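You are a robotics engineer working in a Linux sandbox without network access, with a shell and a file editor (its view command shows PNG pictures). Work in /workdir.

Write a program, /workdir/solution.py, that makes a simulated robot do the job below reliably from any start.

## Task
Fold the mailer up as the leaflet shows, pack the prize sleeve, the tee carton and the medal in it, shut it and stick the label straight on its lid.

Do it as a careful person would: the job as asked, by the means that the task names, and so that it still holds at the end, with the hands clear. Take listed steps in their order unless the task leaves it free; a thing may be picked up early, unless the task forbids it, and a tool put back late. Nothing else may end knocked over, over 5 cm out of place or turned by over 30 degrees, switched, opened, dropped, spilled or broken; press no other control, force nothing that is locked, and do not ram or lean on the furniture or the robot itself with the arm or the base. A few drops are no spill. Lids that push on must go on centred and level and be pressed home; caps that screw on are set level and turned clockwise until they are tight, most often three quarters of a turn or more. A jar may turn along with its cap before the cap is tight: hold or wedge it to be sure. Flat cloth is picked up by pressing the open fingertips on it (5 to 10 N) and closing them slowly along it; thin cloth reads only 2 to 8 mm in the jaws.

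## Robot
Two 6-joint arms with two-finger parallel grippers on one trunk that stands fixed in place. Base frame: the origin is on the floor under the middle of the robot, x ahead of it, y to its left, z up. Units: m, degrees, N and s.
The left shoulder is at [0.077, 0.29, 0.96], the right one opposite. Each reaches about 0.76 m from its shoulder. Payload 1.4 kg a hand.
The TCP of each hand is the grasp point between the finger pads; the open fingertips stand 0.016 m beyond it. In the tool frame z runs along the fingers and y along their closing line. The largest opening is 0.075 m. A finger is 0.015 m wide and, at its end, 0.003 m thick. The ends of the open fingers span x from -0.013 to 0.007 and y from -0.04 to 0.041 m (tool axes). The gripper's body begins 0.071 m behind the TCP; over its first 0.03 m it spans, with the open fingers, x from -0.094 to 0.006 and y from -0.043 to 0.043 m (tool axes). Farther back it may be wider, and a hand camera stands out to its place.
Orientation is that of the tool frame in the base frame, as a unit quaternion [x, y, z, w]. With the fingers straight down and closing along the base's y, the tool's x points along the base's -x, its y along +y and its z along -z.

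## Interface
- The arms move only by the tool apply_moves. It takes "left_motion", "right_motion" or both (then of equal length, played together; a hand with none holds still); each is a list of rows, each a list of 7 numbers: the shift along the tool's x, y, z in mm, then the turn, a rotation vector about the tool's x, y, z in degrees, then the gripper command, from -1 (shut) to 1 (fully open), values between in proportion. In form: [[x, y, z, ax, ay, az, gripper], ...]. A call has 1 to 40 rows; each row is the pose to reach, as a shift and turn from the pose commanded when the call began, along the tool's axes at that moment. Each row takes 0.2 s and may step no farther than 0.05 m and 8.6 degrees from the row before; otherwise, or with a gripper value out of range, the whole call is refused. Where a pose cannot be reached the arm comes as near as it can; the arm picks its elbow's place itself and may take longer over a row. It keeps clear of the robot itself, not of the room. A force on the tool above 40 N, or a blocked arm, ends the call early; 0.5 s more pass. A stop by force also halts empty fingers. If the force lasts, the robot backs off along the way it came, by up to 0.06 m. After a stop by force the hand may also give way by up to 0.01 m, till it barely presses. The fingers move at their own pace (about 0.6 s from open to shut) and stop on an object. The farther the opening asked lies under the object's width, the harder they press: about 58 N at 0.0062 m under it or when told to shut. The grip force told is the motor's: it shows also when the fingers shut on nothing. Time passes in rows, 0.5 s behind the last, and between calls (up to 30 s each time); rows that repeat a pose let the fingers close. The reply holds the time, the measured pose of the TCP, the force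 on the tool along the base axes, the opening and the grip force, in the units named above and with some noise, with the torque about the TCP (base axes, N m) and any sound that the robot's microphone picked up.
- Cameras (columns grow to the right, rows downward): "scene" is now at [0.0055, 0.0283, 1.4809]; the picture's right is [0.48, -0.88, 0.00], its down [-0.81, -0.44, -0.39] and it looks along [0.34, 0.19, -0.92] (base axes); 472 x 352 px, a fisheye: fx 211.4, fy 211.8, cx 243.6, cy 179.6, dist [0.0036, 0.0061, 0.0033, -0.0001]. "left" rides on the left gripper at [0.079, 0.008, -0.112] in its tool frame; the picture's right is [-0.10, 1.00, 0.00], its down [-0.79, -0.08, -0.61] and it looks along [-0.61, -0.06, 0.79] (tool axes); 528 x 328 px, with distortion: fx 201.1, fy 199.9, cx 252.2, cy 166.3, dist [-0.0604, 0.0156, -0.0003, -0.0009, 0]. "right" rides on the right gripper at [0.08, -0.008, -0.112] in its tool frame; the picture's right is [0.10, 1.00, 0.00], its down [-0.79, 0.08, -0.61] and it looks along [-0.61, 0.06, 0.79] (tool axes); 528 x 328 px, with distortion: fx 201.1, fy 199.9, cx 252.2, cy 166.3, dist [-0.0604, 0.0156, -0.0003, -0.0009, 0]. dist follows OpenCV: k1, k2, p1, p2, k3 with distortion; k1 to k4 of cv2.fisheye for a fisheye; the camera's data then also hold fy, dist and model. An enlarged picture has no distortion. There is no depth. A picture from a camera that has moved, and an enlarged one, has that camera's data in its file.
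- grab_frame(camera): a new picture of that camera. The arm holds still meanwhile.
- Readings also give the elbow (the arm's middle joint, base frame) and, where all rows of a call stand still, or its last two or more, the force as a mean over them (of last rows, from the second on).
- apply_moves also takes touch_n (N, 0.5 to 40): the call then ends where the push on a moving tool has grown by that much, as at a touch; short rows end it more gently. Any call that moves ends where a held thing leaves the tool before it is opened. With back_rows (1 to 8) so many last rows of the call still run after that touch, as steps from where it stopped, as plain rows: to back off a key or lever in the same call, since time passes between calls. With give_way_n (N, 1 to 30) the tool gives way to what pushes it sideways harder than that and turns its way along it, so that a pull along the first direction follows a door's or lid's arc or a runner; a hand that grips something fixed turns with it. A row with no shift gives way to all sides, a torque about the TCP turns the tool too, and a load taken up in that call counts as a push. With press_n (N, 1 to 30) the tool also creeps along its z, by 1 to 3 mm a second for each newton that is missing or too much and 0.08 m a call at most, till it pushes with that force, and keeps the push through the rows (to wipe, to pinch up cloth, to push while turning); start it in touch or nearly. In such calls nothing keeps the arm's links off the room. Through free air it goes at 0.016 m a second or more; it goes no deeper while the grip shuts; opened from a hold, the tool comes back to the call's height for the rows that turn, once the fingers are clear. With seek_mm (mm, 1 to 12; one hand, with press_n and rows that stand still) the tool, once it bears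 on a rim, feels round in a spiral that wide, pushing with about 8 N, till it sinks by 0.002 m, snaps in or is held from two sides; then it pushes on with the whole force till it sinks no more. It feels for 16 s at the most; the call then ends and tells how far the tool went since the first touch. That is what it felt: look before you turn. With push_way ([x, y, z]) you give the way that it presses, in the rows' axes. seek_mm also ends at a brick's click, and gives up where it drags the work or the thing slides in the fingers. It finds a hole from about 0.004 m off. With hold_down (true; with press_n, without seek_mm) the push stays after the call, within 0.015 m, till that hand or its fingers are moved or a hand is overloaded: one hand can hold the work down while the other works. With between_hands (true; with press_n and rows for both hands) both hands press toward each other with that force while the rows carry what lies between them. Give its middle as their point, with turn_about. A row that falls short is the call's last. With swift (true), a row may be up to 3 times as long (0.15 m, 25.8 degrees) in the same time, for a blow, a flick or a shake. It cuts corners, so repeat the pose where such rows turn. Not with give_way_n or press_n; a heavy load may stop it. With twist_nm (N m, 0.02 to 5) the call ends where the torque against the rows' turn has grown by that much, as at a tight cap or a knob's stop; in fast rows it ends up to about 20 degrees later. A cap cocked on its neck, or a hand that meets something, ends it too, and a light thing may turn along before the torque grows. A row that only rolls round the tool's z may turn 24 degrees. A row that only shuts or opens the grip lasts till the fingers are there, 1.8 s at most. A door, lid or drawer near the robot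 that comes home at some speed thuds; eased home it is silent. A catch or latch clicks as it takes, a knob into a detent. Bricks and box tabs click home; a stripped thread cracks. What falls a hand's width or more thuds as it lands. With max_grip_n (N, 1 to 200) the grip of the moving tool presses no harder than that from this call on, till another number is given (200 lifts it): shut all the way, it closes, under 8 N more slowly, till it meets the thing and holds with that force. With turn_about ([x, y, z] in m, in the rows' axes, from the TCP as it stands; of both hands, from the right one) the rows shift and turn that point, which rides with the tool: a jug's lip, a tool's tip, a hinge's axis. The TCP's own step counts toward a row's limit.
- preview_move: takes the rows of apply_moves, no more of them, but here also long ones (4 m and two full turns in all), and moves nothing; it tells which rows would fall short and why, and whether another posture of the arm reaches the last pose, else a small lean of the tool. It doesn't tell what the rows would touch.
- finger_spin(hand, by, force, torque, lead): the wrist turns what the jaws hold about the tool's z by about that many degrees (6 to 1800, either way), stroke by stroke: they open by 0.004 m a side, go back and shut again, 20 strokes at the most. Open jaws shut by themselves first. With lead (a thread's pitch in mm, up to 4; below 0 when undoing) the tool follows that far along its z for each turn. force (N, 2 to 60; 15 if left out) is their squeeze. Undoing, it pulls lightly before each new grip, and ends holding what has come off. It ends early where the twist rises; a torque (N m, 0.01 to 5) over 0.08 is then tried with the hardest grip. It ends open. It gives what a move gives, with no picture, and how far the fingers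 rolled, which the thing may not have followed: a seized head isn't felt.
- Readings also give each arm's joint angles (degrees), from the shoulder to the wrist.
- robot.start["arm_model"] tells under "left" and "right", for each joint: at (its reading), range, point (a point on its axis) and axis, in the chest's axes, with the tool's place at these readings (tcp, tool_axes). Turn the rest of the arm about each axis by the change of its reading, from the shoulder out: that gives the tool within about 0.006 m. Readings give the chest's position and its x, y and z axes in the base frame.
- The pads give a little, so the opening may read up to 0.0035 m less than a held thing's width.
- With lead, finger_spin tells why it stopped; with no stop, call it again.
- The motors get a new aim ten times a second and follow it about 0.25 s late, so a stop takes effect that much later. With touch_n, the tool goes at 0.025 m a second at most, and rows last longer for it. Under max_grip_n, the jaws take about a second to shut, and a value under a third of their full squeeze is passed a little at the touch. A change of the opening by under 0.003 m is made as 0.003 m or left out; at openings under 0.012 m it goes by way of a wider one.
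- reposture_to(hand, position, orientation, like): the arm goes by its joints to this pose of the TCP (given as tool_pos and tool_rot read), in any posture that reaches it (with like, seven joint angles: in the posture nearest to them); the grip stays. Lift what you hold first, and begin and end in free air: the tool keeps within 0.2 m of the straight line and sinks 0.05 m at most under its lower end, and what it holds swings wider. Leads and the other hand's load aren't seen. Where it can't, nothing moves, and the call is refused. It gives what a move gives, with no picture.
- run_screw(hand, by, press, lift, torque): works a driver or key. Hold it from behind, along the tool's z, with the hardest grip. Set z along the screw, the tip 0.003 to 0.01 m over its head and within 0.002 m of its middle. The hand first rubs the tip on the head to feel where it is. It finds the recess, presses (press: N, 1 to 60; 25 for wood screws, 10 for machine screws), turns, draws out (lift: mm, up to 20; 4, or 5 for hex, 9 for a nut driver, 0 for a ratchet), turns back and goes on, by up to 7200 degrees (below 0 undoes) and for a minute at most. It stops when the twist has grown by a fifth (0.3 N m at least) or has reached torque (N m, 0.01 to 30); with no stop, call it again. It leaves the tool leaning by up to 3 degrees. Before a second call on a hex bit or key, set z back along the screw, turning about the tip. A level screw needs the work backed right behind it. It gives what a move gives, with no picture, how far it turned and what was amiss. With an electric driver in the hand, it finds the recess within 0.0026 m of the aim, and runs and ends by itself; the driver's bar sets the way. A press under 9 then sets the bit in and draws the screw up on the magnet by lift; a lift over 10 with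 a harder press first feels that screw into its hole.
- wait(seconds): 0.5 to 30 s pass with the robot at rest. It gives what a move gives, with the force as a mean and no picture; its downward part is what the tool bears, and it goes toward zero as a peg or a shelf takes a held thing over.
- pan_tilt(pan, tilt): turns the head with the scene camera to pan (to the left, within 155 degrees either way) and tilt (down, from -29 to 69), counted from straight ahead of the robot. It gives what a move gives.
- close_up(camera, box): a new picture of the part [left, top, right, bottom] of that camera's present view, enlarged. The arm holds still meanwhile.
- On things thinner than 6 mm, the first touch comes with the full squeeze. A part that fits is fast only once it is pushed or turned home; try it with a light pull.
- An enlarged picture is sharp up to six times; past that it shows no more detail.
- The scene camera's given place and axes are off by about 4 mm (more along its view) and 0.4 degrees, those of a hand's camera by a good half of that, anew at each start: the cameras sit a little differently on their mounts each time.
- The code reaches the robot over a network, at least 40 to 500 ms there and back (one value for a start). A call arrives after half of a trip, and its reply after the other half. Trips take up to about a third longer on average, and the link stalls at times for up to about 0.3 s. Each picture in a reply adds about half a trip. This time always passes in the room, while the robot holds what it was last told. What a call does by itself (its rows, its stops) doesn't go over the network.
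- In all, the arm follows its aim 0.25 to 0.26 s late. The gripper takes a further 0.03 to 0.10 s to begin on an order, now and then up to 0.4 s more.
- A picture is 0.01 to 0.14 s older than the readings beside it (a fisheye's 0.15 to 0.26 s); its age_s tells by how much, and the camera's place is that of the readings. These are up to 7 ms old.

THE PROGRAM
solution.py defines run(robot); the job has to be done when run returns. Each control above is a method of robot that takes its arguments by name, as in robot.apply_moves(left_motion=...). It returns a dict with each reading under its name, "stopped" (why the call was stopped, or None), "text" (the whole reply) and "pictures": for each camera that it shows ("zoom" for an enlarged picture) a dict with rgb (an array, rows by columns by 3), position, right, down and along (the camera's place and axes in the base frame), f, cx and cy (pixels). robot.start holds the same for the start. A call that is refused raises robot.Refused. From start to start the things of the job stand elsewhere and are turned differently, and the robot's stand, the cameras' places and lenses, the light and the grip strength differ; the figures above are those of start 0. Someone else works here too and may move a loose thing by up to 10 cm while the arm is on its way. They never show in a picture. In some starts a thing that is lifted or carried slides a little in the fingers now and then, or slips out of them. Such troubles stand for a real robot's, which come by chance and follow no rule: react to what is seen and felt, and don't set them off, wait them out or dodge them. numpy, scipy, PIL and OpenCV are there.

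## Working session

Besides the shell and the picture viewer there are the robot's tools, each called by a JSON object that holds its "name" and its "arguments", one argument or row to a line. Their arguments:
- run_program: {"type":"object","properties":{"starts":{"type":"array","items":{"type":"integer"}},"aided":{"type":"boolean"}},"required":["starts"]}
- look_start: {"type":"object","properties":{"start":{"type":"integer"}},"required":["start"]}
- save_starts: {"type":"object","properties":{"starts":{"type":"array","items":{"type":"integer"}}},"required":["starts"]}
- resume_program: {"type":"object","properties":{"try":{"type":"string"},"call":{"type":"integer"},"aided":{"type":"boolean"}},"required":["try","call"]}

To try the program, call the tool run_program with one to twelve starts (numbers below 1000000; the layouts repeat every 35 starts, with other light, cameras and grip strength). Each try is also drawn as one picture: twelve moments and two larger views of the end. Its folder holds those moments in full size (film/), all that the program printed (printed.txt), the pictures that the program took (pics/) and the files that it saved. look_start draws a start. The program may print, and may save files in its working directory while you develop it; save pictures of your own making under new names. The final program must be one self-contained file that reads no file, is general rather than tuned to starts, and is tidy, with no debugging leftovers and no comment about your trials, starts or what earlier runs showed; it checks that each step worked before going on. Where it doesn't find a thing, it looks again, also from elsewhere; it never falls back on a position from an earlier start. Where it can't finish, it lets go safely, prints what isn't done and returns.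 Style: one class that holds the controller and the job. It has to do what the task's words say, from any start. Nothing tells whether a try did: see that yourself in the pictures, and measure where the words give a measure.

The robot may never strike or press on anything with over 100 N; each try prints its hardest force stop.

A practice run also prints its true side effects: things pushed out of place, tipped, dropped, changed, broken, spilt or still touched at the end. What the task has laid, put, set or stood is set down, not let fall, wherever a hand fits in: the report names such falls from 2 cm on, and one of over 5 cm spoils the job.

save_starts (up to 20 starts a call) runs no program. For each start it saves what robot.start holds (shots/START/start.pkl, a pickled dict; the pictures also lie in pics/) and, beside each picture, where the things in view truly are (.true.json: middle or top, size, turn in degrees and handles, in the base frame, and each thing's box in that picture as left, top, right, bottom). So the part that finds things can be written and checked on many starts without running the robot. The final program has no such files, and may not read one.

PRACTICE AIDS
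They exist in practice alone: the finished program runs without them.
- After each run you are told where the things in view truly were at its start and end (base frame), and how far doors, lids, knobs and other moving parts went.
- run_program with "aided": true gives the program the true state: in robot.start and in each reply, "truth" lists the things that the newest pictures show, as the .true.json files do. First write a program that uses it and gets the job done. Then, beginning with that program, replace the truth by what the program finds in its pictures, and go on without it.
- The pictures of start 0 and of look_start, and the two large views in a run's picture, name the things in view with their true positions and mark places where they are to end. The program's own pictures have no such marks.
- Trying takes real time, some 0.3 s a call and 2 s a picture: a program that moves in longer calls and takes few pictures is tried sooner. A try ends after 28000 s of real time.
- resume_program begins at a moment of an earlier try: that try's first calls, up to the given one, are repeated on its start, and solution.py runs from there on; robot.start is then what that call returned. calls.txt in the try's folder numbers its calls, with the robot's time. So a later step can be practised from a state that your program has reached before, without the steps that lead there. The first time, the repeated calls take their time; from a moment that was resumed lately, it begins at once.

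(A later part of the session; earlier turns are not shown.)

```bash
cd /workdir && cat src/i_steps.py
```

```text
    # ------------------------------------------------------------ folding

    def angles(self, hand, panel):
        return [self.folds[crease(name, hand)] for name in chain(panel)]

    def expect(self, hand, panel, angles):
        self.folds.update(zip([crease(name, hand) for name in chain(panel)], angles))

    def pinch(self, hand, rim):
        """Press one finger on a flat panel, catch its rim with the other, and tilt the hand to bend the rim up."""
        level = pinching(rim)
        middle = level._replace(at=level.at + 37.5 * outward(rim) - Z, tip=TIP)
        self.approach(hand, shifted(level, 70 * Z))
        self.move(hand, shifted(level, 10 * Z), shifted(level, 5 * Z), middle, shifted(middle, force=down(3)),
                  shifted(middle, force=down(rim.press)), hold=1, max_grip_n=FIRM)
        self.move(hand, shifted(middle, force=down(rim.press), width=67), hold=1)
        self.move(hand, shifted(middle, force=down(rim.press), width=0), max_grip_n=rim.squeeze)
        first = self.width(hand)
        pivot = self.where(hand, finger(rim.pinch.side, first)) * (1, 1, 0)
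        for tilt in (4, 15, 30):
            self.move(hand, pinching(rim, tilt, self.width(hand), rim.press)._replace(at=pivot, width=0), swing=2.5)
            if self.width(hand) < first - 8 - 0.3 * tilt:
                break
        self.move(hand, *(pinching(rim, tilt, 75, push)._replace(at=pivot) for push in (12, 12, 0)),
                  pinching(rim, tilt / 2)._replace(at=pivot + 70 * Z))
        self.park(hand)

    def lift(self, hand, rim):
        """Get a panel that lies flat, or nearly, into the jaws; gives its fold angles there."""
        panel = rim.grip.panel
        for count in range(7):
            rot, shift = folded(panel, self.angles(hand, panel))
            height = (rot @ ((*rim.pinch.point, 0) - 5 * outward(rim)) + shift)[2] - CARD / 2
            if sum(self.angles(hand, panel)) > 30:
                self.take(hand, astride(rim.grip, self.angles(hand, panel)), 30)
                return self.angles(hand, panel)
            if height > max(10 - count, 6):
                path = scooping(rim)
                self.approach(hand, path[0])
                self.move(hand, *path[1:], step=9, hold=1)
                self.clamp(hand, astride(rim.grip, rim.angles))
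                return rim.angles
            self.pinch(hand, rim)
            self.watch({crease(panel, hand): (0, 32)})
        raise RuntimeError(f'the {crease(panel, hand)} panel would not lift')

    def bend(self, hand, grip, keys, push, dwell=0):
        self.move(hand, *bending(grip, keys, push), hold=2)
        self.check_grip(hand)
        if dwell:
            self.wait(dwell)

    def fold_front(self, hand='left'):
        self.hold_down(OTHER[hand], 'front')
        start = self.lift(hand, FRONT_RIM)
        self.release(OTHER[hand], 0, 0, 70)
        self.bend(hand, FRONT_RIM.grip, [np.ravel(start), [150]], 6, 20)
        self.bend(hand, FRONT_RIM.grip, [150, 86], 2)
        for side in HANDS:
            self.expect(side, 'front ear', (86, -12))  # the side panels bend the ears back on the way
        self.carry(hand, [astride(FRONT_RIM.grip, 86)], 'ear')
        self.release(hand, 30)

    def fold_handle(self, hand='left'):
        """Bend up one back ear, as a handle for the back wall."""
        self.hold_down(OTHER[hand], 'ear')
        start = np.ravel(self.lift(hand, EAR_RIM))[-1]
        self.bend(hand, EAR_RIM.grip, [start, 112], 3, 6)
        self.bend(hand, EAR_RIM.grip, [112, 65], 1)
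        self.expect(hand, 'back ear', (0, 65))
        self.release(hand)
        self.release(OTHER[hand], 0, 0, 70)

    def fold_back(self, hand='left'):
        self.stage('ear' if self.folds['back'] < 40 else 'back')
        start = self.angles(hand, 'back ear')
        self.take(hand, astride(HANDLE, start), 30)
        if start[0] < 40:
            self.bend(hand, HANDLE, [start, (35, 65)], 4)
            self.expect(hand, 'back ear', (35, 65))
            self.carry(hand, bending(HANDLE, [(35, 65), BACK_WALL_KEYS[0]], 1), 'back')
        self.bend(hand, HANDLE, BACK_WALL_KEYS if start[0] < 40 else [start] + BACK_WALL_KEYS[2:], 6, 20)
        self.bend(hand, HANDLE, [BACK_WALL_KEYS[-1], (83, 0)], 2)
        self.expect(hand, 'back ear', (77, 15))
        self.release(hand)

    def fold_ears(self, hand):
        self.hold_down(OTHER[hand], f'{hand} ears')
        for grip, wall, most in ((BACK_EAR, 76, 138), (FRONT_EAR, 86, 145)):
            start = np.maximum(self.angles(hand, grip.panel), (wall - 3, 2))
            if start[1] < 70:
                self.take(hand, astride(grip, start))
                self.bend(hand, grip, [start, (wall, 60), (wall, most)], 1, 6)
                self.bend(hand, grip, [(wall, most), (wall, 88)], 0)
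                self.folds[crease(grip.panel, hand)] = 82
                self.draw_off(hand, 20, 40, 70)
        self.park(hand)
        self.release(OTHER[hand], 0, 0, 70)

    def fold_side(self, hand):
        """Bend a side up, roll its inner panel over the ears into the box, and press its tab into the floor's slot."""
        holder, station = OTHER[hand], f'{hand} side'
        self.clear_way(station)
        self.take(holder, HOLD_FRONT, 40)
        self.carry(holder, [HOLD_FRONT], station)
        self.move(holder, shifted(HOLD_FRONT, force=down(12)), hold=1)
        self.folds['front'] = 88
        self.watch()
        if self.folds[f'{hand} outer'] < 15:
            self.bend(hand, SIDE_RIM.grip, [self.lift(hand, SIDE_RIM)] + SIDE_KEYS[1:], 1.5)
            self.expect(hand, 'inner', (34, 2, 15))
            self.release(hand, 40, 55, 20)
        if self.folds['back'] < 86.5 and self.folds[f'{holder} outer'] < 45:
            self.release(holder, 30)
            self.watch()
            start = self.angles(holder, 'back ear')
            self.take(holder, astride(HOLD_BACK, start), 30)
            self.bend(holder, HOLD_BACK, [start, (90, start[1])], 12)
            self.folds['back'] = 90
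        self.watch()
        path = raising(*self.angles(hand, 'inner'))
        self.approach(hand, shifted(path[0], (45, 0, 60)))
        self.move(hand, shifted(path[0], (35, 0, 10)), *path, step=20, hold=1)
        if self.lag(hand) < -6:
            raise RuntimeError('the finger slipped off the inner wall')
        for poses in (ROLL_SIDE[:10], ROLL_SIDE[10:]):
            self.move(hand, *poses, step=10, swing=3, hold=1)
            if self.lag(hand) > 15:
                raise RuntimeError('the inner wall did not roll into the box')
        self.expect(hand, 'inner', (90, 90, 90))
        self.move(hand, *PULL_SIDE, hold=2, max_grip_n=45)
        wall = Pose((80, -4, 9), straddling(-1), 0)
        self.clamp(hand, wall, 9, 20)
        self.release(holder, 26, 25, 60)
        self.move(hand, *LATCH_SIDE, hold=3)
        self.move(hand, LATCH_SIDE[-1]._replace(width=30, tip=finger(1, 22), force=down(0)), shifted(wall, 5 * Z, width=60),
                  shifted(wall, (0, -6, 76), width=60), max_grip_n=FIRM)
        self.park(hand)

    # ------------------------------------------------------------ packing and shutting

    def seated(self, name):
        seat = np.r_[to_world(self.box, SEATS[name])[:2], self.box[2]]
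        return not missing(self.view('scene', [seat * (1, 1, 0)], 110), name, seat, SEATS[name][2])

    def pack(self, name):
        self.watch()
        if not self.seated(name):
            self.stage('packing')
            _, hand, lean, frame = self.prize_grip(name, self.find(name), [30], {**self.things, 'open box': self.box})
            path = packing(name, hand)
            self.travel(hand, path[0], load=self.pick(name, hand, lean, frame))
            self.check_grip(hand, SIZES[name][0] - 1)
            self.move(hand, *path[1:-2], step=35, hold=1)
            with suppress(RuntimeError):
                self.watch()
            self.set_down(name, hand, path[-2:], self.box, 7)
            if not self.seated(name):
                raise RuntimeError(f'the {name} is not in its place')
        self.packed.append(name)

    def fold_wing(self, hand):
        self.hold_down(OTHER[hand], f'{hand} wing')
        start = self.angles(hand, 'wing')
        self.take(hand, astride(WING, start), rise=20)
        self.bend(hand, WING, [start, (*start[:2], 146)], 1, 10)
        self.bend(hand, WING, [(*start[:2], 146), (*start[:2], 92)], 0)
        self.folds[f'{hand} wing'] = 86
        self.release(hand, 20, 32, 20)
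        self.release(OTHER[hand], 0, 0, 70)

    def fold_flap(self, hand='right'):
        self.stage('lid')
        start = self.angles(hand, 'flap')
        self.take(hand, astride(FLAP_END, start), 44, 65, 0)
        self.bend(hand, FLAP_END, [start, (88, -7, 100)], 3, 8)
        self.bend(hand, FLAP_END, [(88, -7, 100), (88, 0, 58)], 1)
        self.expect(hand, 'flap', (89, 0, 50))
        self.release(hand, 24, 75, 0)

    def shut_lid(self, hand='right'):
        """Tuck the flap in behind the front wall and press the lid home."""
        if self.folds['lid'] < 62:
            path = tucking(self.folds['lid'], self.folds['flap'])
            self.approach(hand, shifted(path[0], (70, -10, 35)))
            self.move(hand, shifted(path[0], (30, 5, 28)), shifted(path[0], (0, 4, 10)), path[0], step=12, hold=1, max_grip_n=20)
            self.move(hand, *path, hold=2)
            spot = self.where(hand, finger(-1, 32, 7))
            self.move(hand, *along(partial(on_lid, spot), [(42, 32, 5), (10, 40, 4), (0, 64, 4)], 6), hold=2)
        else:
            rot, shift = folded('lid', self.angles(hand, 'lid'))
            spot = rot @ (18, 180, -CARD / 2) + shift
            self.approach(hand, on_lid(spot + 50 * Z, 0, 64, 0))
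        self.expect(hand, 'flap', (90, 90, 90))
        for rise in (2, 5, 8, 11, 14):  # the flap springs forward off the prizes, and then the lid can sink
            self.move(hand, on_lid(spot + rise * Z, 0, 64, 1), hold=3)
            self.move(hand, on_lid((*spot[:2], max(spot[2] - 14, 57)), 0, 64, 3), step=5, hold=2)
            if self.where(hand, finger(-1, 64, 7))[2] < max(spot[2] - 7, 70):
                self.move(hand, on_lid((18, spot[1] - 6, 57), -3, 64, 12), step=5, hold=3)
                self.wait(5)
                break
        self.release(hand, 64, 20, 70)

    def close(self):
        try:
            self.shut_lid()
        finally:
            self.let_go()
            self.watch({'lid': (0, 90)})
            self.watch_lid()
        if self.folds['lid'] < 87:
            raise RuntimeError('the lid stands ajar')

    def label_seat(self):
        return np.r_[to_world(self.box, LABEL_SEAT)[:2], self.box[2]]

    def label_grip(self, label):
        """The hand and its family of poses that best take the label from its block to the lid."""
        ways = []
        for hand, tilt, across in product(HANDS, (60, 50, 40), (0, 15, -15, 30, -30)):
            poses = [on_label(tilt, across), on_label(tilt, across, -70, 20), on_label(tilt, across, -15, 60)]
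            ease = self.ease(hand, poses, label, {'shut box': self.box})[0], self.ease(hand, poses, self.label_seat(), self.things)[0]
            ways.append((min(*ease, 7) + tilt / 10 - abs(across - 5) / 10, hand, partial(on_label, tilt, across)))
        return max(ways, key=lambda way: way[0])[1:]

    def lay_label(self):
        """Peel the label off its block by its free end and lay it on the lid, where the other hand pins it."""
        self.watch()
        if self.measure('label', self.label_seat(), base=LABEL_SEAT[2]) is not None:
            return
        label = self.find_block()
        hand, pose = self.label_grip(label)
        self.travel(hand, shifted(pose(-75, 20), width=30), label)
        self.move(hand, shifted(pose(-55, 3), width=30), shifted(pose(-18, 3), width=30), place=label, step=12, hold=2)
        self.move(hand, pose(), place=label, hold=4, max_grip_n=FIRM)
        self.move(hand, pose(-21, 20), pose(-15, 40), pose(-15, 70), place=label, step=6, hold=1)
        self.travel(hand, pose(-23, 60), self.label_seat())
        held = self.measure('label', self.label_seat(), base=pose(-23, 60).at[2], slope=93 - pose.args[0])
        if held is None and self.measure('label', label) is not None:
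            raise RuntimeError('the label stayed on its block')
        askew = 0 if held is None else wrap(held[2] - self.box[2], 90)
        with suppress(RuntimeError):
            self.watch()
        seat = self.label_seat() - (askew - np.clip(askew, -1, 1)) * Z
        self.move(hand, pose(-16, 50), pose(-16, 27), pose(-21, 13), pose(-23, 2), place=seat, step=5, hold=2)
        presser = shifted(HOLD_LABEL, (SIDE[OTHER[hand]] * LABEL_SEAT[0] + 8) * X)
        self.travel(OTHER[hand], shifted(presser, (45, 0, 45)))
        self.move(OTHER[hand], shifted(presser, 12 * Z), presser, shifted(presser, force=down(7)), step=10, hold=2)
        opened = [shifted(pose(y, z), width=16, tip=finger(1, 16)) for y, z in ((-23, 2), (-23, 2), (-23, 2), (-50, 5), (-85, 20))]
        self.move(hand, *opened, place=seat, step=6)
        self.park(hand)
        self.release(OTHER[hand], 0, 0, 70)

    def press_label(self, hand='right'):
        """Dab the label down all over; wiping would drag the box along."""
        self.watch()
        label = self.measure('label', self.label_seat(), base=LABEL_SEAT[2])
        if label is None:
            raise RuntimeError('the label is not on the lid')
        spots = [Pose((x, y, LABEL_SEAT[2] - 1), facing(-90, 4), 0) for y in range(28, -29, -14) for x in (-20, 0, 20)]
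        self.travel(hand, shifted(spots[0], 40 * Z), label)
        self.check_place()
        dabs = [shifted(spot, up * Z, force=down(push)) for spot in spots for up, push in ((7, 0), (3, 0), (0, 5), (0, 5), (0, 5), (7, 0))]
        self.move(hand, *dabs, place=label, step=25)
        self.release(hand, 0, 0, 70)
        if abs(wrap(label[2] - self.box[2], 180)) > 6:
            raise RuntimeError('the label sits askew')

    # ------------------------------------------------------------ the job

    def survey(self):
        self.call('pan_tilt', pan=0, tilt=60)
        self.park(*sorted(HANDS, key=lambda hand: SIDE[hand] * self.read(hand)[0][1]))
        self.leaflet = None
        self.find_table()
        self.watch()
        view = self.view('scene', outline_points(mailer_solids(self.box, {})), 35)
        self.scene_error += self.camera_error(view, view.eye, [4, 4, 6, 0.4, 0.4, 0.4])[0]
        for name in PRIZES:
            self.find(name)
        self.find_block()
        self.plan()

    def fold(self, action, goals, doubts):
        """Do a folding action unless the goals' folds have their least angles, and look at what came of it."""
        def short():
            return [name for name, least in goals.items() if self.folds[name] < least]

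        if short():
            try:
                action()
            finally:
                self.let_go()
                self.watch(doubts)
        if short():
            raise RuntimeError(f'the {" and ".join(short())} fold did not stay')

    def steps(self):
        def fold(action, least, *names, doubts=None):
            return partial(self.fold, action, dict.fromkeys(names, least), {**dict.fromkeys(names, (-15, 105)), **(doubts or {})})

        steps = {'finding the things': self.survey}
        steps.update({f'calibrating the {hand} arm': partial(self.calibrate, hand) for hand in HANDS})
        steps['folding the front wall'] = fold(self.fold_front, 72, 'front')
        steps['bending a back ear'] = fold(self.fold_handle, 45, 'left back ear')
        steps['folding the back wall'] = fold(self.fold_back, 68, 'back', doubts={'left back ear': (-20, 80)})
        for hand in HANDS:
            steps[f'folding the {hand} ears'] = fold(partial(self.fold_ears, hand), 66, f'{hand} back ear', f'{hand} front ear',
                                                     doubts={f'{hand} wing': (-10, 70)})
        for hand in HANDS:
            steps[f'folding the {hand} side wall'] = fold(partial(self.fold_side, hand), 72, *(f'{hand} {name}' for name in chain('inner')))
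        steps.update({f'packing the {name}': partial(self.pack, name) for name in PRIZES})
        steps.update({f'folding the {hand} wing': fold(partial(self.fold_wing, hand), 72, f'{hand} wing') for hand in HANDS})
        steps['folding the flap'] = fold(self.fold_flap, 34, 'flap')
        steps['shutting the lid'] = self.close
        steps['laying the label on'] = self.lay_label
        steps['pressing the label down'] = self.press_label
        return steps

    def attempt(self, step):
        """Do a step, again if it goes wrong; gives what went wrong at last, or None."""
        for _ in range(4):
            try:
                self.let_go()
                return step()
            except (RuntimeError, self.robot.Refused) as error:
                trouble = error
        self.let_go()
        return trouble

    def run(self):
        steps = self.steps()
        for index, name in enumerate(steps):
            trouble = self.attempt(steps[name])
            if trouble:
                print(f'Gave up {name}: {trouble}. Not done: {", ".join(list(steps)[index:])}.')
                return
        print('The mailer is folded, packed, shut and labelled.')


def run(robot):
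    MailerJob(robot).run()
```

```bash
cd /workdir && cat src/d_control.py src/h_hands.py
```

```text
class MailerJob:
    """The arms' controller and the job. A step that goes wrong raises RuntimeError and is tried again."""

    FRICTION = np.array([0.15, 0.25, 0.3, 0.22, 0.22, 0.2])  # degrees by which each joint trails its command
    AMPLE = 9.0  # ease beyond this is of no further use
    LEVER = np.array([1, 1, 2.5])  # mm that a unit of a place's x, y and yaw counts for

    def __init__(self, robot):
        self.robot, self.reply = robot, robot.start
        self.errors = {hand: ERROR_MEAN.copy() for hand in HANDS}
        self.sent = {hand: self.read(hand) for hand in HANDS}
        self.joints = {hand: inverse(hand, *self.sent[hand]) for hand in HANDS}
        self.aim = {hand: (*self.actual(hand), self.width(hand), np.array(TIP), np.zeros(3)) for hand in HANDS}
        self.heading = {hand: np.zeros(6) for hand in HANDS}
        self.scene, self.scene_error = None, np.zeros(6)
        self.box, self.things, self.stations, self.packed = None, {}, {}, []
        self.folds = {crease(panel, hand): 0.0 for panel in list(PANELS)[1:] for hand in HANDS}
        self.edge, self.leaflet = None, None

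    # ------------------------------------------------------------ readings

    def call(self, control, **arguments):
        reply = getattr(self.robot, control)(**arguments)
        if 'left_tool_pos' in reply:
            self.reply = reply
        return reply

    def read(self, hand):
        tool = Rotation.from_quat(self.reply[f'{hand}_tool_rot']).as_matrix()
        return np.array(self.reply[f'{hand}_tool_pos']) * 1000 - TABLE, tool

    def width(self, hand):
        return self.reply[f'{hand}_width'] * 1000

    def error(self, hand, q, count=ARM_ERRORS):
        return error_basis(hand, q)[:, :count] @ self.errors[hand][:count]

    def actual(self, hand):
        tcp, tool = self.read(hand)
        error = self.error(hand, inverse(hand, tcp, tool))
        return tcp + error[:3], matrix_of(error[3:]) @ tool

    def where(self, hand, tip=TIP, place=None):
        """Where a point of the tool is, in the frame that the hand's poses are given in."""
        tcp, tool = self.actual(hand)
        point = tcp + tool @ np.multiply(tip, (1, SIDE[hand], 1))
        return to_local(self.box if place is None else place, point) * (SIDE[hand], 1, 1)

    def lag(self, hand):
        """How much higher the hand's pushing point is than it was told to be."""
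        (tcp, tool), (goal, turned, _, tip, _) = self.actual(hand), self.aim[hand]
        return (tcp - goal + (tool - turned) @ tip)[2]

    def spheres(self, hand, q=None, load=()):
        """Balls that make up the hand, its load and its arm."""
        tcp, tool, pivots, _ = forward(hand, inverse(hand, *self.actual(hand)) if q is None else q)
        centres, radii = hand_spheres(self.width(hand))
        arm = through(pivots[1:5], 50)
        girth = np.where(np.minimum(norm(arm - pivots[2]), norm(arm - pivots[4]) + 60) < 110, 65, 50)
        return np.vstack([[*centres, *load] @ tool.T + tcp, arm]), np.r_[radii, [0] * len(load), girth]

    def robot_spheres(self):
        centres, radii = (np.concatenate(part) for part in zip(*map(self.spheres, HANDS)))
        return centres, radii + np.minimum(0.15 * radii + 4, 8)

    # ------------------------------------------------------------ motion

    def joints_for(self, hand, tcp, tool, tip, force):
        """Joint command that truly puts the tool at a pose and has its soft joints push with a force."""
        q = nearest_joints(hand, tcp, tool, tip)
        for _ in range(2):
            error = self.error(hand, q)
            q = nearest_joints(hand, tcp - error[:3], matrix_of(-error[3:]) @ tool, tip)
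        tcp, tool, pivots, axes = forward(hand, q)
        q += np.cross(axes, tcp + tool @ tip - pivots) @ force / STIFFNESS
        return nearest_joints(hand, *forward(hand, q)[:2], tip)

    def rows_for(self, aims, step, swing):
        """Joint commands and openings that take each hand straight through its aims, all hands in step."""
        rows = {hand: [] for hand in aims}
        for goals in zip(*aims.values()):
            legs = {hand: (self.aim[hand], goal) for hand, goal in zip(aims, goals)}
            count = max(max(norm(b[0] - a[0]) / step, norm(vector_of(a[1].T @ b[1])) / swing, norm(b[4] - a[4]) / 6)
                        for a, b in legs.values())
            for hand, (a, b) in legs.items():
                for share in np.linspace(0, 1, int(count) + 2)[1:]:
                    tcp, _, width, tip, force = (p + (q - p) * share for p, q in zip(a, b))
                    tool = a[1] @ matrix_of(vector_of(a[1].T @ b[1]) * share)
                    rows[hand].append((self.joints_for(hand, tcp, tool, tip, force), width))
                self.aim[hand] = b
        return rows

    def motion(self, hand, rows):
        """Tool poses to send for these rows, with a lead for the joints' friction."""
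        poses = []
        for q, width in rows:
            self.heading[hand] = np.clip(self.heading[hand] + (q - self.joints[hand]) * 5, -1, 1)
            self.joints[hand] = q
            poses.append((*forward(hand, q + self.FRICTION * self.heading[hand])[:2], width))
        return poses

    def batch(self, queue):
        """As many of the queued poses as fit in a call, in steps that the robot takes: each row's index and poses."""
        rows, last = [], self.sent
        for index, poses in enumerate(zip(*queue.values())):
            legs = {hand: (*last[hand][:2], tcp - last[hand][0], vector_of(last[hand][1].T @ tool), width)
                    for hand, (tcp, tool, width) in zip(queue, poses)}
            count = 1 + int(max(max(norm(leg[2]) / 49, norm(leg[3]) / 8.5) for leg in legs.values()))
            if len(rows) + count > 40:
                break
            for share in np.linspace(0, 1, count + 1)[1:]:
                last = {hand: (tcp + shift * share, tool @ matrix_of(swing * share), width)
                        for hand, (tcp, tool, shift, swing, width) in legs.items()}
                rows.append((index, last))
        return rows

    def relative(self, hand, tcp, tool, width):
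        origin, axes = self.sent[hand]
        return np.r_[(tcp - origin) @ axes, vector_of(axes.T @ tool), np.clip(width / 37.5 - 1, -1, 1)].tolist()

    def send(self, moves, hold=0, **options):
        """Play each hand's rows in as many calls as they need, and go on after harmless stops."""
        queue, cuts = {hand: self.motion(hand, part + part[-1:] * hold) for hand, part in moves.items()}, 0
        while any(queue.values()):
            rows = self.batch(queue)
            motions = {f'{hand}_motion': [self.relative(hand, *poses[hand]) for _, poses in rows] for hand in queue}
            reply = self.call('apply_moves', **motions, **options)
            text, stop = reply['text'], reply['stopped']
            cut = re.search(r'(?:stopped in|as the arm can:) row (\d+)', text)
            index, poses = rows[min(int(cut[1]), len(rows)) - 1 if cut else -1]
            short = 1000 * max(map(float, re.findall(r'short by ([\d.]+) m', text)), default=0)
            self.sent.update({hand: pose[:2] for hand, pose in poses.items()})
            for hand in HANDS:
                unloaded = norm(self.read(hand)[0] - self.sent[hand][0]) < short + 5
                if stop or (f'{hand} hand out of reach' in text and (unloaded or short > 20)):
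                    self.sent[hand] = self.read(hand)
            cuts += bool(cut or stop)
            struck = stop and 'left the tool' not in text and not any(f'({hand} hand)' in text for hand in set(HANDS) - set(moves))
            if struck or cuts > 4 or (short > 20 and 'would meet' in text):
                raise RuntimeError(f'a move was cut short ({stop or "out of reach"})')
            queue = {hand: part[index + (not stop):] for hand, part in queue.items()}
            for hand in set(HANDS) - set(queue) if stop else ():  # a stop drops the command of the resting hand too
                queue[hand] = self.motion(hand, [(self.joints[hand], self.aim[hand][2])]) * len(queue[OTHER[hand]])

    def move(self, hand, *poses, place=None, step=30, swing=8, **options):
        """Take a hand through poses in straight lines."""
        place = self.box if place is None else place
        self.send(self.rows_for({hand: [placed(hand, pose, place) for pose in poses]}, step, swing), **options)

    def route(self, hand, goal, load):
        """A way through joint space to the goal that keeps hand and load off everything on the table."""
        start, others = inverse(hand, *self.aim[hand][:2]), self.spheres(OTHER[hand])
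        other_arm = arm_points(OTHER[hand], *self.sent[OTHER[hand]])
        card = cKDTree(outline_points(mailer_solids(self.box, self.folds))) if self.box is not None else None

        def cost(keys):
            path = through([start, *keys, goal], 4)
            tcp, tool = (np.array(part) for part in zip(*(forward(hand, q)[:2] for q in path)))
            centres, radii = (np.concatenate(part) for part in zip(*(self.spheres(hand, q, load) for q in path)))
            gaps = [centres[:, 2], self.room(centres, self.things), (norm(centres[:, None] - others[0]) - 1.35 * others[1]).min(1)]
            gaps += [card.query(centres)[0] - 4] if card else []
            crowding = np.maximum(18 + radii - np.min(gaps, 0), 0) ** 2
            margins = [reach_margin(hand, tcp, tool), arms_apart(arm_points(hand, tcp, tool), other_arm) / 3 - 8]
            return len(path) + crowding.sum() / 10 - np.minimum(margins, 0).sum() * 10

        options = [[]]
        if cost([]) > np.max(abs(goal - start)) / 4 + 8:
            ends, random = [forward(hand, q)[:2] for q in (start, goal)], np.random.default_rng(0)
            for _ in range(40):
                detour = random.uniform((-90, -40, 0), (30, 160, 140)) * (1, -SIDE[hand], 1)
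                options.append([inverse(hand, tcp + detour * random.uniform(0.1, 1, 3), tool) for tcp, tool in ends])
        return through([start, *min(options, key=cost), goal], 12)

    def adrift(self, hand):
        """In free air: whether the robot's idea of the command has parted from ours, which is then set right."""
        parted = norm(self.read(hand)[0] - self.sent[hand][0]) > 8
        if parted:
            self.sent[hand], self.aim[hand] = self.read(hand), (*self.actual(hand), *self.aim[hand][2:])
        return parted

    def travel(self, hand, pose, place=None, load=()):
        """Take a hand to a pose through free air; load holds points of what it carries, in tool axes."""
        aim = placed(hand, pose, self.box if place is None else place)
        self.adrift(hand)
        if norm(aim[0] - self.aim[hand][0]) + norm(vector_of(aim[1].T @ self.aim[hand][1])) + abs(aim[2] - self.aim[hand][2]) < 1:
            return
        path = self.route(hand, inverse(hand, *aim[:2]), load)
        self.send(self.rows_for({hand: [(*forward(hand, q)[:2], *aim[2:]) for q in path]}, 48, 8.3), hold=1,
                  max_grip_n=GENTLE if len(load) else FIRM)
        if self.adrift(hand):
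            self.move(hand, pose, place=place, hold=1)

    def park(self, *hands):
        for hand in hands:
            self.travel(hand, PARKED, ROBOT)

    def wait(self, seconds):
        self.call('wait', seconds=seconds)

    # ------------------------------------------------------------ pictures

    def camera(self, source, picture):
        """A picture with its camera's place corrected."""
        if source == 'scene':
            pivot, error = picture['position'] * 1000 - TABLE, self.scene_error
        else:
            pivot, error = self.read(source)[0], self.error(source, inverse(source, *self.read(source)), None)
        rot = matrix_of(error[3:])
        position = pivot + error[:3] + rot @ (picture['position'] * 1000 - TABLE - pivot)
        axes = {axis: rot @ picture[axis] for axis in ('right', 'down', 'along')}
        return dict(picture, position=(position + TABLE) / 1000, **axes)

    def view(self, source, points, margin, pitch=1.0):
        """A new top view around these points, from the scene camera (enlarged) or a hand's camera."""
        picture = self.scene if source == 'scene' else self.call('grab_frame', camera=source)['pictures'][source]
        camera = self.camera(source, picture)
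        flat = shadow(camera['position'] * 1000 - TABLE, points)
        flat = np.clip(flat, np.min(points, 0)[:2] - 150, np.max(points, 0)[:2] + 150)
        low, high = flat.min(0) - margin, flat.max(0) + margin
        if source == 'scene':
            pixels = project(camera, [(x, y, 0) for x in np.linspace(low[0], high[0], 3) for y in (low[1], high[1])])
            box = np.clip([pixels.min(0), pixels.max(0) + 1], 0, picture['rgb'].shape[1::-1]).astype(int)
            camera = self.camera(source, self.call('close_up', camera=source, box=box.ravel().tolist())['pictures']['zoom'])
        view = top_view(camera, (low + high) / 2, np.max(high - low) / 2, pitch, self.robot_spheres())
        return self.on_table(view) if source == 'scene' else view

    def on_table(self, view):
        """A scene view less the leaflet and the floor."""
        if self.leaflet:
            steps = np.arange(len(view.seen)) * view.pitch
            grid = np.stack(np.meshgrid(view.corner[0] + steps, view.corner[1] + steps), -1)
            view.seen[(sample(*self.leaflet, grid) < 4) | (grid[..., 0] < self.edge - 4)] = 0
        return view

    # ------------------------------------------------------------ taking and letting go

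    def check_place(self):
        view = self.view('scene', outline_points(mailer_solids(self.box, self.folds)), 45, 2)
        astray = (colour_map(view, 'mailer') - render(view, mailer_solids(self.box, self.folds), 1)) * view.seen
        if cv2.erode(np.uint8(astray > 0.5), disc(view, 6)).sum() > 40:
            raise RuntimeError('the mailer was moved')

    def approach(self, hand, pose):
        """Bring a hand near the mailer, and see that the mailer has stayed where it was meanwhile."""
        self.travel(hand, pose)
        self.check_place()

    def clamp(self, hand, pose, thickness=CARD, newtons=FIRM, place=None):
        """Shut the jaws at a pose, on something of that thickness."""
        self.move(hand, pose, place=place, step=8, hold=2 if newtons > 50 else 5, max_grip_n=newtons)
        self.check_grip(hand, thickness)

    def check_grip(self, hand, thickness=CARD):
        if abs(self.width(hand) - thickness) > 1.7 + thickness / 15:
            raise RuntimeError(f'the {hand} hand holds {self.width(hand):.1f} mm instead of {thickness} mm')

    def take(self, hand, pose, opening=36, back=32, rise=45, **grip):
        ready = shifted(pose, back=back, width=opening)
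        self.approach(hand, shifted(ready, rise * Z))
        self.move(hand, ready, shifted(pose, width=opening), step=20, hold=1)
        self.clamp(hand, pose, **grip)

    def draw_off(self, hand, opening=24, back=32, rise=50):
        """Stop pushing, open the jaws where they are and draw them back."""
        tcp, tool, width, tip, _ = self.aim[hand]
        opening, off = max(opening, width), tcp - back * tool[:, 2]
        keys = [(tcp, width), (tcp, opening), (tcp, opening), (off + 0.35 * rise * Z, opening), (off + rise * Z, opening)]
        self.send(self.rows_for({hand: [(at, tool, jaws, tip, np.zeros(3)) for at, jaws in keys]}, 25, 8))

    def release(self, hand, *way):
        self.draw_off(hand, *way)
        self.park(hand)

    def let_go(self):
        """Free both hands from whatever they are at, first the one that is not holding the work."""
        for hand in sorted(HANDS, key=lambda hand: norm(self.aim[hand][4])) * 3:
            if norm(self.actual(hand)[0] - placed(hand, PARKED, ROBOT)[0]) > 20:
                self.aim[hand] = (*self.actual(hand), self.width(hand), self.aim[hand][3], np.zeros(3))
                with suppress(RuntimeError, self.robot.Refused):
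                    self.release(hand, min(self.width(hand) + 20, 75))

    def hold_down(self, hand, station):
        """Bring the mailer to a station and press it on the table by this hand's side."""
        self.stage(station)
        pose, = self.best_hold(station, self.box, self.things)
        self.approach(hand, shifted(pose, 70 * Z))
        self.move(hand, shifted(pose, 10 * Z), shifted(pose, 5 * Z), pose, shifted(pose, force=down(3)), shifted(pose, force=down(12)))

    # ------------------------------------------------------------ moving the mailer and the prizes

    def push(self, places):
        """Slide the flat blank through these places under the fingertips of both hands."""
        middles, swings = to_world(places, 15 * Y), places[:, 2] - (places[0, 2] + places[-1, 2]) / 2
        frames, aims = np.c_[middles[:, :2], swings - 90], {}
        for hand in HANDS:
            options = [Pose(100 * X, facing(camera, ahead, 15), 0) for camera in (-50, -90) for ahead in (10, -5, 25)]
            pose = max(options, key=lambda pose: self.ease(hand, [pose], frames, self.things).min())
            self.travel(hand, shifted(pose, 70 * Z), frames[0])
            path = [placed(hand, pose, frame) for frame in frames]
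            steps = np.diff([aim[0] for aim in path], axis=0)
            pushes = [(*aim[:4], down(5) + 3 * step / (norm(step) + 1)) for aim, step in zip(path[1:], steps)]
            landing = [shifted(pose, height * Z) for height in (70, 40, 15, 8, 3, 0)] + [shifted(pose, force=down(5))] * 2
            aims[hand] = [placed(hand, pose, frames[0]) for pose in landing] + pushes + pushes[-1:] \
                + [placed(hand, pose, frames[-1]) for pose in landing[::-1]]
        self.check_place()
        self.send(self.rows_for(aims, 31, 8))
        self.park(*HANDS)

    def carry(self, hand, poses, station):
        """Slide the mailer to a station by a panel in the jaws, while the hand goes through the poses."""
        places = self.way(self.box, self.stations[station], self.folds)
        count, thickness = max(len(places), len(poses)), self.width(hand)
        aims = [placed(hand, poses[(i + 1) * (len(poses) - 1) // count], places[(i + 1) * (len(places) - 1) // count]) for i in range(count)]
        self.send(self.rows_for({hand: aims}, 14, 5), hold=2)
        self.box = self.stations[station].copy()
        self.check_grip(hand, max(thickness, CARD))

    def at_station(self, station):
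        here, there = self.fitness(station, [self.box, self.stations[station]])
        far = self.apart(self.box, self.stations[station])
        return far < 12 or (far < 45 and here > there - 3.5)

    def stage(self, station):
        """Bring the mailer to a station, with the prizes out of the way."""
        self.clear_way(station)
        for _ in range(12):
            if self.at_station(station):
                return
            places = self.way(self.box, self.stations[station], self.folds)
            if self.folds['front'] < 45:
                places = places[:len(places) // int(np.ptp(places[:, 2]) // 50 + 1) + 1]
                self.push(places + (places - places[0]) / 4)  # the blank trails the fingers
                self.box = places[-1]
            else:
                pose, thickness, newtons = (HOLD_SIDE, 9, 20) if self.folds['right inner'] > 60 else (HOLD_FRONT, CARD, FIRM)
                hand = max(HANDS, key=lambda hand: self.ease(hand, [pose], places, self.things).min())
                self.take(hand, pose, 46 - 2 * thickness, thickness=thickness, newtons=newtons)
                self.carry(hand, [pose], station)
                self.release(hand, 26, 25, 60)
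            self.watch()
        raise RuntimeError('the mailer could not be slid into place')

    def prize_grip(self, name, place, leans, things):
        """The easiest way to take a prize at a place: its ease, the hand, the lean and the prize's frame."""
        frames = np.add(place, np.outer(range(0, 360, 90 if name == 'medal' else 180), Z))
        things, ways = {other: at for other, at in things.items() if other != name}, []
        for hand, lean in product(HANDS, leans):
            pose = shifted(on_prize(name, lean), width=SIZES[name][0] + 24)
            ease = self.ease(hand, [pose, shifted(pose, 25 * Z, 52)], frames, things)
            ways.append((ease.max() - abs(lean - 30) / 30 - SIDE[hand] * place[1] / 1000, hand, lean, frames[ease.argmax()]))
        return max(ways, key=lambda way: way[0])

    def pick(self, name, hand, lean, frame):
        """Lift a prize a little, or out of the box; gives its outline in tool axes."""
        pose = on_prize(name, lean)
        ready = shifted(pose, width=SIZES[name][0] + 24)
        self.travel(hand, shifted(ready, 25 * Z, 52), frame)
        seen = self.measure(name, frame, hand)
        if seen is not None and norm(seen[:2] - frame[:2]) < 14:
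            frame = np.r_[(frame[:2] + seen[:2]) / 2, frame[2]]
        elif seen is not None or missing(self.view('scene', [frame * (1, 1, 0)], 90), name, frame):
            raise RuntimeError(f'the {name} was moved')
        self.move(hand, shifted(ready, 30 * Z), ready, place=frame, step=15, hold=1, touch_n=12)
        self.clamp(hand, pose, SIZES[name][0] - 1, GENTLE, frame)
        self.move(hand, shifted(pose, (25 if norm(frame[:2] - self.box[:2]) > 110 else 76) * Z), place=frame)
        del self.things[name]
        tcp, tool = placed(hand, pose, frame)[:2]
        return (outline_points(thing_solids(name, frame), 30) * (1, 1, 0) - tcp) @ tool

    def set_down(self, name, hand, poses, place, slack):
        """Take a prize through the poses, set it down at the last one and let go."""
        self.move(hand, *poses[:-1], shifted(poses[-1], 4 * Z), place=place, step=10, hold=1)
        self.check_grip(hand, SIZES[name][0] - 1)
        self.move(hand, shifted(poses[-1], force=down(1.5)), place=place, hold=2)
        self.release(hand, self.width(hand) + slack, 15, 80)

    def shift(self, name, used):
        """Put a prize on a free spot, from which it is easily packed."""
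        _, hand, lean, frame = self.prize_grip(name, self.find(name), (30, 15, 45, 0, 58), self.things)
        view = self.overview()
        bare = distance_transform_edt(colour_map(view, 'table') * view.seen + render(view, thing_solids(name, frame), 1) > 0.5)
        spots = np.array(list(product(range(240, 640, 20), range(-560, 561, 20), (-120, -90, -60))), float)
        spots = spots[sample(view, bare, spots) * view.pitch > 55]
        things = {other: at for other, at in self.things.items() if other != name}
        poses = [shifted(on_prize(name, angle), by, width=75) for angle in (lean, 30) for by in (0, (0, -20, 65))]
        gaps = np.array([np.min(cuboid_distance(spot, SIZES[name], used[:, :3]) - used[:, 3]) for spot in spots])
        gaps = np.minimum(gaps - 10, self.room(spots * (1, 1, 0), things) - 65)
        ease = np.minimum(self.ease(hand, poses, spots, dict(things, **{'open box': self.stations['packing']})), gaps / 2)
        spot = spots[np.argmax(ease - self.apart(spots, frame) / 200)]
        self.travel(hand, shifted(on_prize(name, lean), 25 * Z), spot, self.pick(name, hand, lean, frame))
        self.things[name] = spot
        self.set_down(name, hand, [on_prize(name, lean)], spot, 20)

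    def clear_way(self, station):
        """Move those prizes that lie where the work goes on from this station, or that are awkward to pack."""
        loose = [name for name in PRIZES if name not in self.packed]
        view = self.overview()
        for name in loose:
            if name not in self.things or missing(view, name, self.things[name]):
                self.find(name)
        used = self.used_space(station)
        for name in sorted(loose, key=lambda name: self.things[name][0]):
            place, things = self.things[name], {**self.things, 'open box': self.stations['packing']}
            if np.min(cuboid_distance(place, SIZES[name], used[:, :3]) - used[:, 3]) < (10 if station == 'front' else 0) \
                    or self.prize_grip(name, place, [30], things)[0] < 2:
                self.shift(name, used)
```

```bash
cd /workdir && cat src/x5.py src/z_dev.py dev/mk dev/ed.py dev/lg
```

```text
def _run(self):
    hand, holder = 'left', 'right'
    def pk(t):
        self.peek(t, hand); self.say('   tip', self.where(hand), f'w {self.width(hand):.1f}', self.reply[hand + '_ft_force'], self.reply[hand + '_finger_force'], 'lag', self.actual(hand)[0] - self.aim[hand][0])
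    G = SIDE_RIM.grip
    self.take(hand, astride(G, (30, 4)), 36, 80, 25)
    self.move(hand, *bending(G, [(30, 4)] + SIDE_KEYS[:1], 1), hold=2)
    self.move(hand, *bending(G, SIDE_KEYS[:2], 1), *bending(G, SIDE_KEYS[1:4], 5), hold=2)
    self.move(hand, *bending(G, SIDE_KEYS[3:], 0), hold=2)
    self.release(hand, 30, 75, 10)
    path = raising(42)
    self.travel(hand, path[0])
    self.move(hand, *path[1:], step=20)
    self.move(hand, *ROLL_SIDE[:-1], step=10, swing=3, hold=1)
    self.move(hand, *[Pose((86, -2, 14), straddling(-1), width, finger(-1, width)) for width in (28, 22, 16, 10)], Pose((80, -2, 14), straddling(-1), 0), hold=4, max_grip_n=18); pk('pull')
    self.move(hand, Pose((80, -2, 14), straddling(-1), 0), hold=8, max_grip_n=4); pk('light')
    for lean, f, g in ((4, 3, 4), (8, 6, 12), (12, 8, 20), (16, 8, 20)):
        self.move(hand, Pose((75.5, -2, 14), straddling(-lean), 0, finger(1, (9 + 38 * sin(lean)) / cos(lean)), (1, 0, -f)), hold=3, swing=2, max_grip_n=g); pk(f'lean{lean}')
    wall = Pose((80, -2, 14), straddling(-1), 50)
    self.move(hand, shifted(wall, 3 * Z, rot=straddling(-12)), shifted(wall, 5 * Z), shifted(wall, 70 * Z), shifted(wall, 70 * Z, width=0), hold=3, max_grip_n=FIRM); pk('free')
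    for z, f in ((63, 0), (59, 8), (59, 16), (59, 22)):
        self.move(hand, Pose((77.5, -4, z), facing(-50, 28), 0, TIP, down(f)), hold=2, step=6); pk(f'press{f}')
Dev.run = _run


# ================================================================ development only
import pickle, time, traceback, os, zlib, base64, sys
np.set_printoptions(precision=1, suppress=True, linewidth=220)
LOG = open('log.txt', 'w')
def log(*a): print(*a, file=LOG, flush=True)
SHORT = {'front wall': 'front', 'back wall': 'back', 'lid': 'lid', 'tuck flap': 'flap'}
for _s in HANDS:
    for _k, _v in {'outer wall': 'outer', 'wall top': 'top', 'inner wall': 'inner', 'front ear': 'front ear', 'back ear': 'back ear', 'lid wing': 'wing'}.items(): SHORT[f'{_s} {_k}'] = f'{_s} {_v}'
def abbr(n): return {'front': 'F', 'back': 'B', 'lid': 'L', 'flap': 'T'}.get(n) or n[0].upper() + ''.join(w[0] for w in n.split()[1:])
class Halt(Exception): pass
class Dev(MailerJob):
    n = 0; truth = {}; index = 0; STOP = 99; TRIES = 99
    def say(self, *a): log(f'[{self.n} {self.reply["time_s"]:.0f}s]', *a)
    def call(self, control, **k):
        try: r = super().call(control, **k)
        except Exception as e:
            self.n += 1; self.say('REFUSED', str(e)[:300]); raise
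        self.n += 1
        if control in ('apply_moves', 'wait'):
            for line in r['text'].split('\n'):
                key = line.split(':')[0]
                if not (key.startswith(('time_s', 'left_', 'right_', 'chest', 'head pan', 'truth', 'stops so far')) or 'joints allow' in key): self.say('  !', self.stack(), line[:200])
            with open('moves.txt', 'a') as f:
                print(self.n, self.stack(), *(f"{h[0]} tip {self.where(h) if self.box is not None else ''} lag {self.actual(h)[0] - self.aim[h][0]} w {self.width(h):.1f} F {np.array(r[h + '_ft_force']).round()}" for h in HANDS if h + '_motion' in k or norm(self.aim[h][4])), file=f)
        if r.get('pictures') and control in ('grab_frame', 'close_up'):
            self.truth = {t['name']: t for t in r.get('truth') or []}
            pic = dict(next(iter(r['pictures'].values()))); pic['rgb'] = cv2.imencode('.png', pic['rgb'][:, :, ::-1])[1]
            with open(f'p_{self.n:04d}.pkl', 'wb') as f:
                pickle.dump(dict(source=k['camera'], control=control, picture=pic, stack=self.stack(), reply={a: b for a, b in self.reply.items() if a not in ('pictures', 'arm_model', 'text')}, truth=self.truth, state=self.state(False)), f)
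        return r
    def stack(self):
        f, names = sys._getframe(), []
        while f: names.append(f.f_code.co_name); f = f.f_back
        names = [n for n in names[::-1] if hasattr(MailerJob, n) and n not in ('call', 'send', 'run', 'attempt', 'fold')]
        return '>'.join(n for n, m in zip(names, [None] + names) if n != m)
    def state(self, full=True):
        s = {k: v for k, v in self.__dict__.items() if k not in ('robot', 'reply', 'scene', 'truth', 'leaflet', 'STOP', 'TRIES')}
        if full and self.leaflet is not None:
            v = self.leaflet[0]; s['leaflet'] = (tuple(v._replace(rgb=None, seen=None)), np.uint8(np.minimum(self.leaflet[1].round(), 255)))
            s['scene'] = dict(self.scene, rgb=np.zeros_like(self.scene['rgb']))
        return s
    def restore(self, blob):
        s = pickle.loads(zlib.decompress(base64.b64decode(blob))); s['leaflet'] = View(*s['leaflet'][0]), np.float64(s['leaflet'][1]); self.__dict__.update(s)
    def true_place(self, name, d=0):
        t = self.truth.get(name)
        return t and 'centre' in t and np.array([t['centre'][0] * 1000, t['centre'][1] * 1000, t['yaw'] + d])
    def peek(self, tag, *cams):
        for c in cams: self.call('grab_frame', camera=c)
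        T0 = dict(self.truth) if cams else {}
        self.view('scene', outline_points(mailer_solids(self.box, self.folds)), 20); T0.update(self.truth); self.truth = T0
        T = {SHORT.get(n[7:]): t.get('now') for n, t in self.truth.items() if SHORT.get(n[7:])}; p = self.true_place('mailer')
        self.say('peek', tag, '' if p is None else f"off {wrap(p - self.box)} tilt {self.truth['mailer']['tilt']}", ' '.join(f'{abbr(n)}={T[n]:.0f}' for n in self.folds if abs(T.get(n, 0)) > 2.5))
    def watch(self, doubts=None):
        self.doubts = doubts
        try: super().watch(doubts)
        finally:
            T = {SHORT.get(n[7:]): t.get('now') for n, t in self.truth.items() if SHORT.get(n[7:])}; p = self.true_place('mailer')
            self.say('watch', self.box, f'm{self.matched:.2f}', '' if p is None or self.box is None else f"err {wrap(self.box - p)} tilt {self.truth['mailer']['tilt']}",
                     ' '.join(f"{abbr(n)}={a:.0f}" + (f"({T[n]:.0f})" if n in T and abs(T[n] - a) > 2.5 else '') for n, a in self.folds.items() if max(abs(a), abs(T.get(n, 0))) > 3.5))
    def measure(self, name, near, source='scene', **lie):
        self.asked = name, near, source, lie; r = super().measure(name, near, source, **lie); p = self.true_place({'sleeve': 'prize sleeve'}.get(name, name), 0 if name == 'label' else -90)
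        self.say('measure', name, source, r, '' if p is None or r is None else f"err {wrap(r - p, np.array([999, 999, 90]))}"); return r
    def check_grip(self, hand, *a): self.say('grip', self.stack(), hand, f'{self.width(hand):.1f}'); super().check_grip(hand, *a)
    def plan(self): super().plan(); self.say('plan edge', self.edge, {n: f'{p} {self.fitness(n, p)[0]:.0f}' for n, p in self.stations.items()})
    def calibrate(self, hand): super().calibrate(hand); self.say('errors', hand, self.errors[hand] * np.r_[[1] * 6, [10] * 4, [1] * 11])
    def shift(self, name, used): self.say('SHIFT', name, self.things.get(name)); super().shift(name, used); self.say('shifted to', self.things.get(name))
    def steps(self):
        def wrapped(index, name, step):
            def go():
                if index >= self.STOP: raise Halt
                self.index = index
                with open(f'ck_{self.n:04d}.b64', 'wb') as f: f.write(base64.b64encode(zlib.compress(pickle.dumps(self.state()))))
                self.say('== STEP', index, name)
                try: return step()
                except (RuntimeError, self.robot.Refused) as e:
                    self.say('FAILED', name, ':', str(e)[:150], '/', e.__context__, [f.name for f in traceback.extract_tb(e.__traceback__)][2:]); print('retry', self.n, name, ':', str(e)[:80])
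                    self.TRIES -= 1
                    if self.TRIES <= 0: raise Halt
                    raise
            return go
        return {name: wrapped(i, name, step) for i, (name, step) in enumerate(super().steps().items()) if i >= self.index}
    def run(self):
        t = time.time()
        try: super().run()
        except Halt: print('halt at', self.index)
        except Exception: log(traceback.format_exc()); print(traceback.format_exc()[-400:])
        self.say('END real', round(time.time() - t), 'cpu', round(time.process_time()))
#!/usr/bin/env python3
# usage: mk [stop=N] [tries=N] [from=RUN_START:CALL[:STOP[:tag]],...] [x=file]
import sys,glob,os,pickle,zlib,base64
a=dict(x.split('=') for x in sys.argv[1:])
s=''.join(open(f).read() for f in sorted(glob.glob('/workdir/src/[a-w]_*.py')))+open('/workdir/src/z_dev.py').read()
if 'x' in a: s+=open('/workdir/src/'+a['x']).read()
s+=f"def run(robot):\n    j = Dev(robot)\n    j.STOP, j.TRIES = {a.get('stop',99)}, {a.get('tries',99)}\n"
un=lambda f:pickle.loads(zlib.decompress(base64.b64decode(open(f).read())))
for item in a['from'].split(',') if 'from' in a else []:
    r,c,stop,tag=(item.split(':')+['',''])[:4]; c=int(c); d='/workdir/runs/'+(r if os.path.isdir('/workdir/runs/'+r) else r.replace('_','_start'))
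    f=[f for f in sorted(glob.glob(d+'/ck_*.b64')) if int(f[-8:-4])<=c][-1]; st=un(f)
    if int(f[-8:-4])!=c: st.update(pickle.load(open(f'{d}/p_{c:04d}.pkl','rb'))['state'])
    t=[float(l.split()[1]) for l in open(d+'/calls.txt') if l.split()[0]==str(c)][0]
    s+=f"    if abs(robot.start['time_s'] - {t}) < 0.6:\n        j.restore({base64.b64encode(zlib.compress(pickle.dumps(st)))!r}); j.STOP = {stop or 'j.STOP'}; Dev.TAG = {tag!r}\n"
if 'from' in a: s+="    assert j.n or robot.start['time_s'] < 1, robot.start['time_s']\n"
s+="    j.run()\n"
open('/workdir/solution.py','w').write(s); compile(s,'s','exec')
import glob
def rep(a,b,n=1):
    hits=[(f,open(f).read()) for f in sorted(glob.glob('/workdir/src/[a-z]_*.py'))]; c=sum(s.count(a) for _,s in hits)
    assert c==n,(c,a)
    for f,s in hits:
        if a in s: open(f,'w').write(s.replace(a,b))
def redef(name,new):
    import re
    for f in sorted(glob.glob('/workdir/src/[a-w]_*.py')):
        s=open(f).read(); ind=re.match(r' *',new.lstrip('\n'))[0] if new else '    '
        m=re.search(rf'^{ind}def {name}\(.*?\n(?=\n*(?: {{0,{len(ind)}}}\S|\Z))',s,re.S|re.M)
        if m: open(f,'w').write(s[:m.start()]+(new.strip('\n')+'\n' if new else '')+s[m.end()+(0 if new else 1):]); return
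    raise KeyError(name)
#!/bin/bash
# lg RUN from [to]
awk -v a=$2 -v b=${3:-9999} '{n=substr($1,2)+0} n>=a&&n<=b' /workdir/runs/$1/log.txt | sed -E 's/>check_grip//; s/fold_//; s/ tilt 0//; s/stage>clear_way>//; s/hand out of reach, approached as far as the arm can: row [0-9]+ //; s/\[([0-9]+) [0-9]+s\]/\1/; s/ +/ /g; s/ \/ None.*//' | cut -c1-${W:-210}
```

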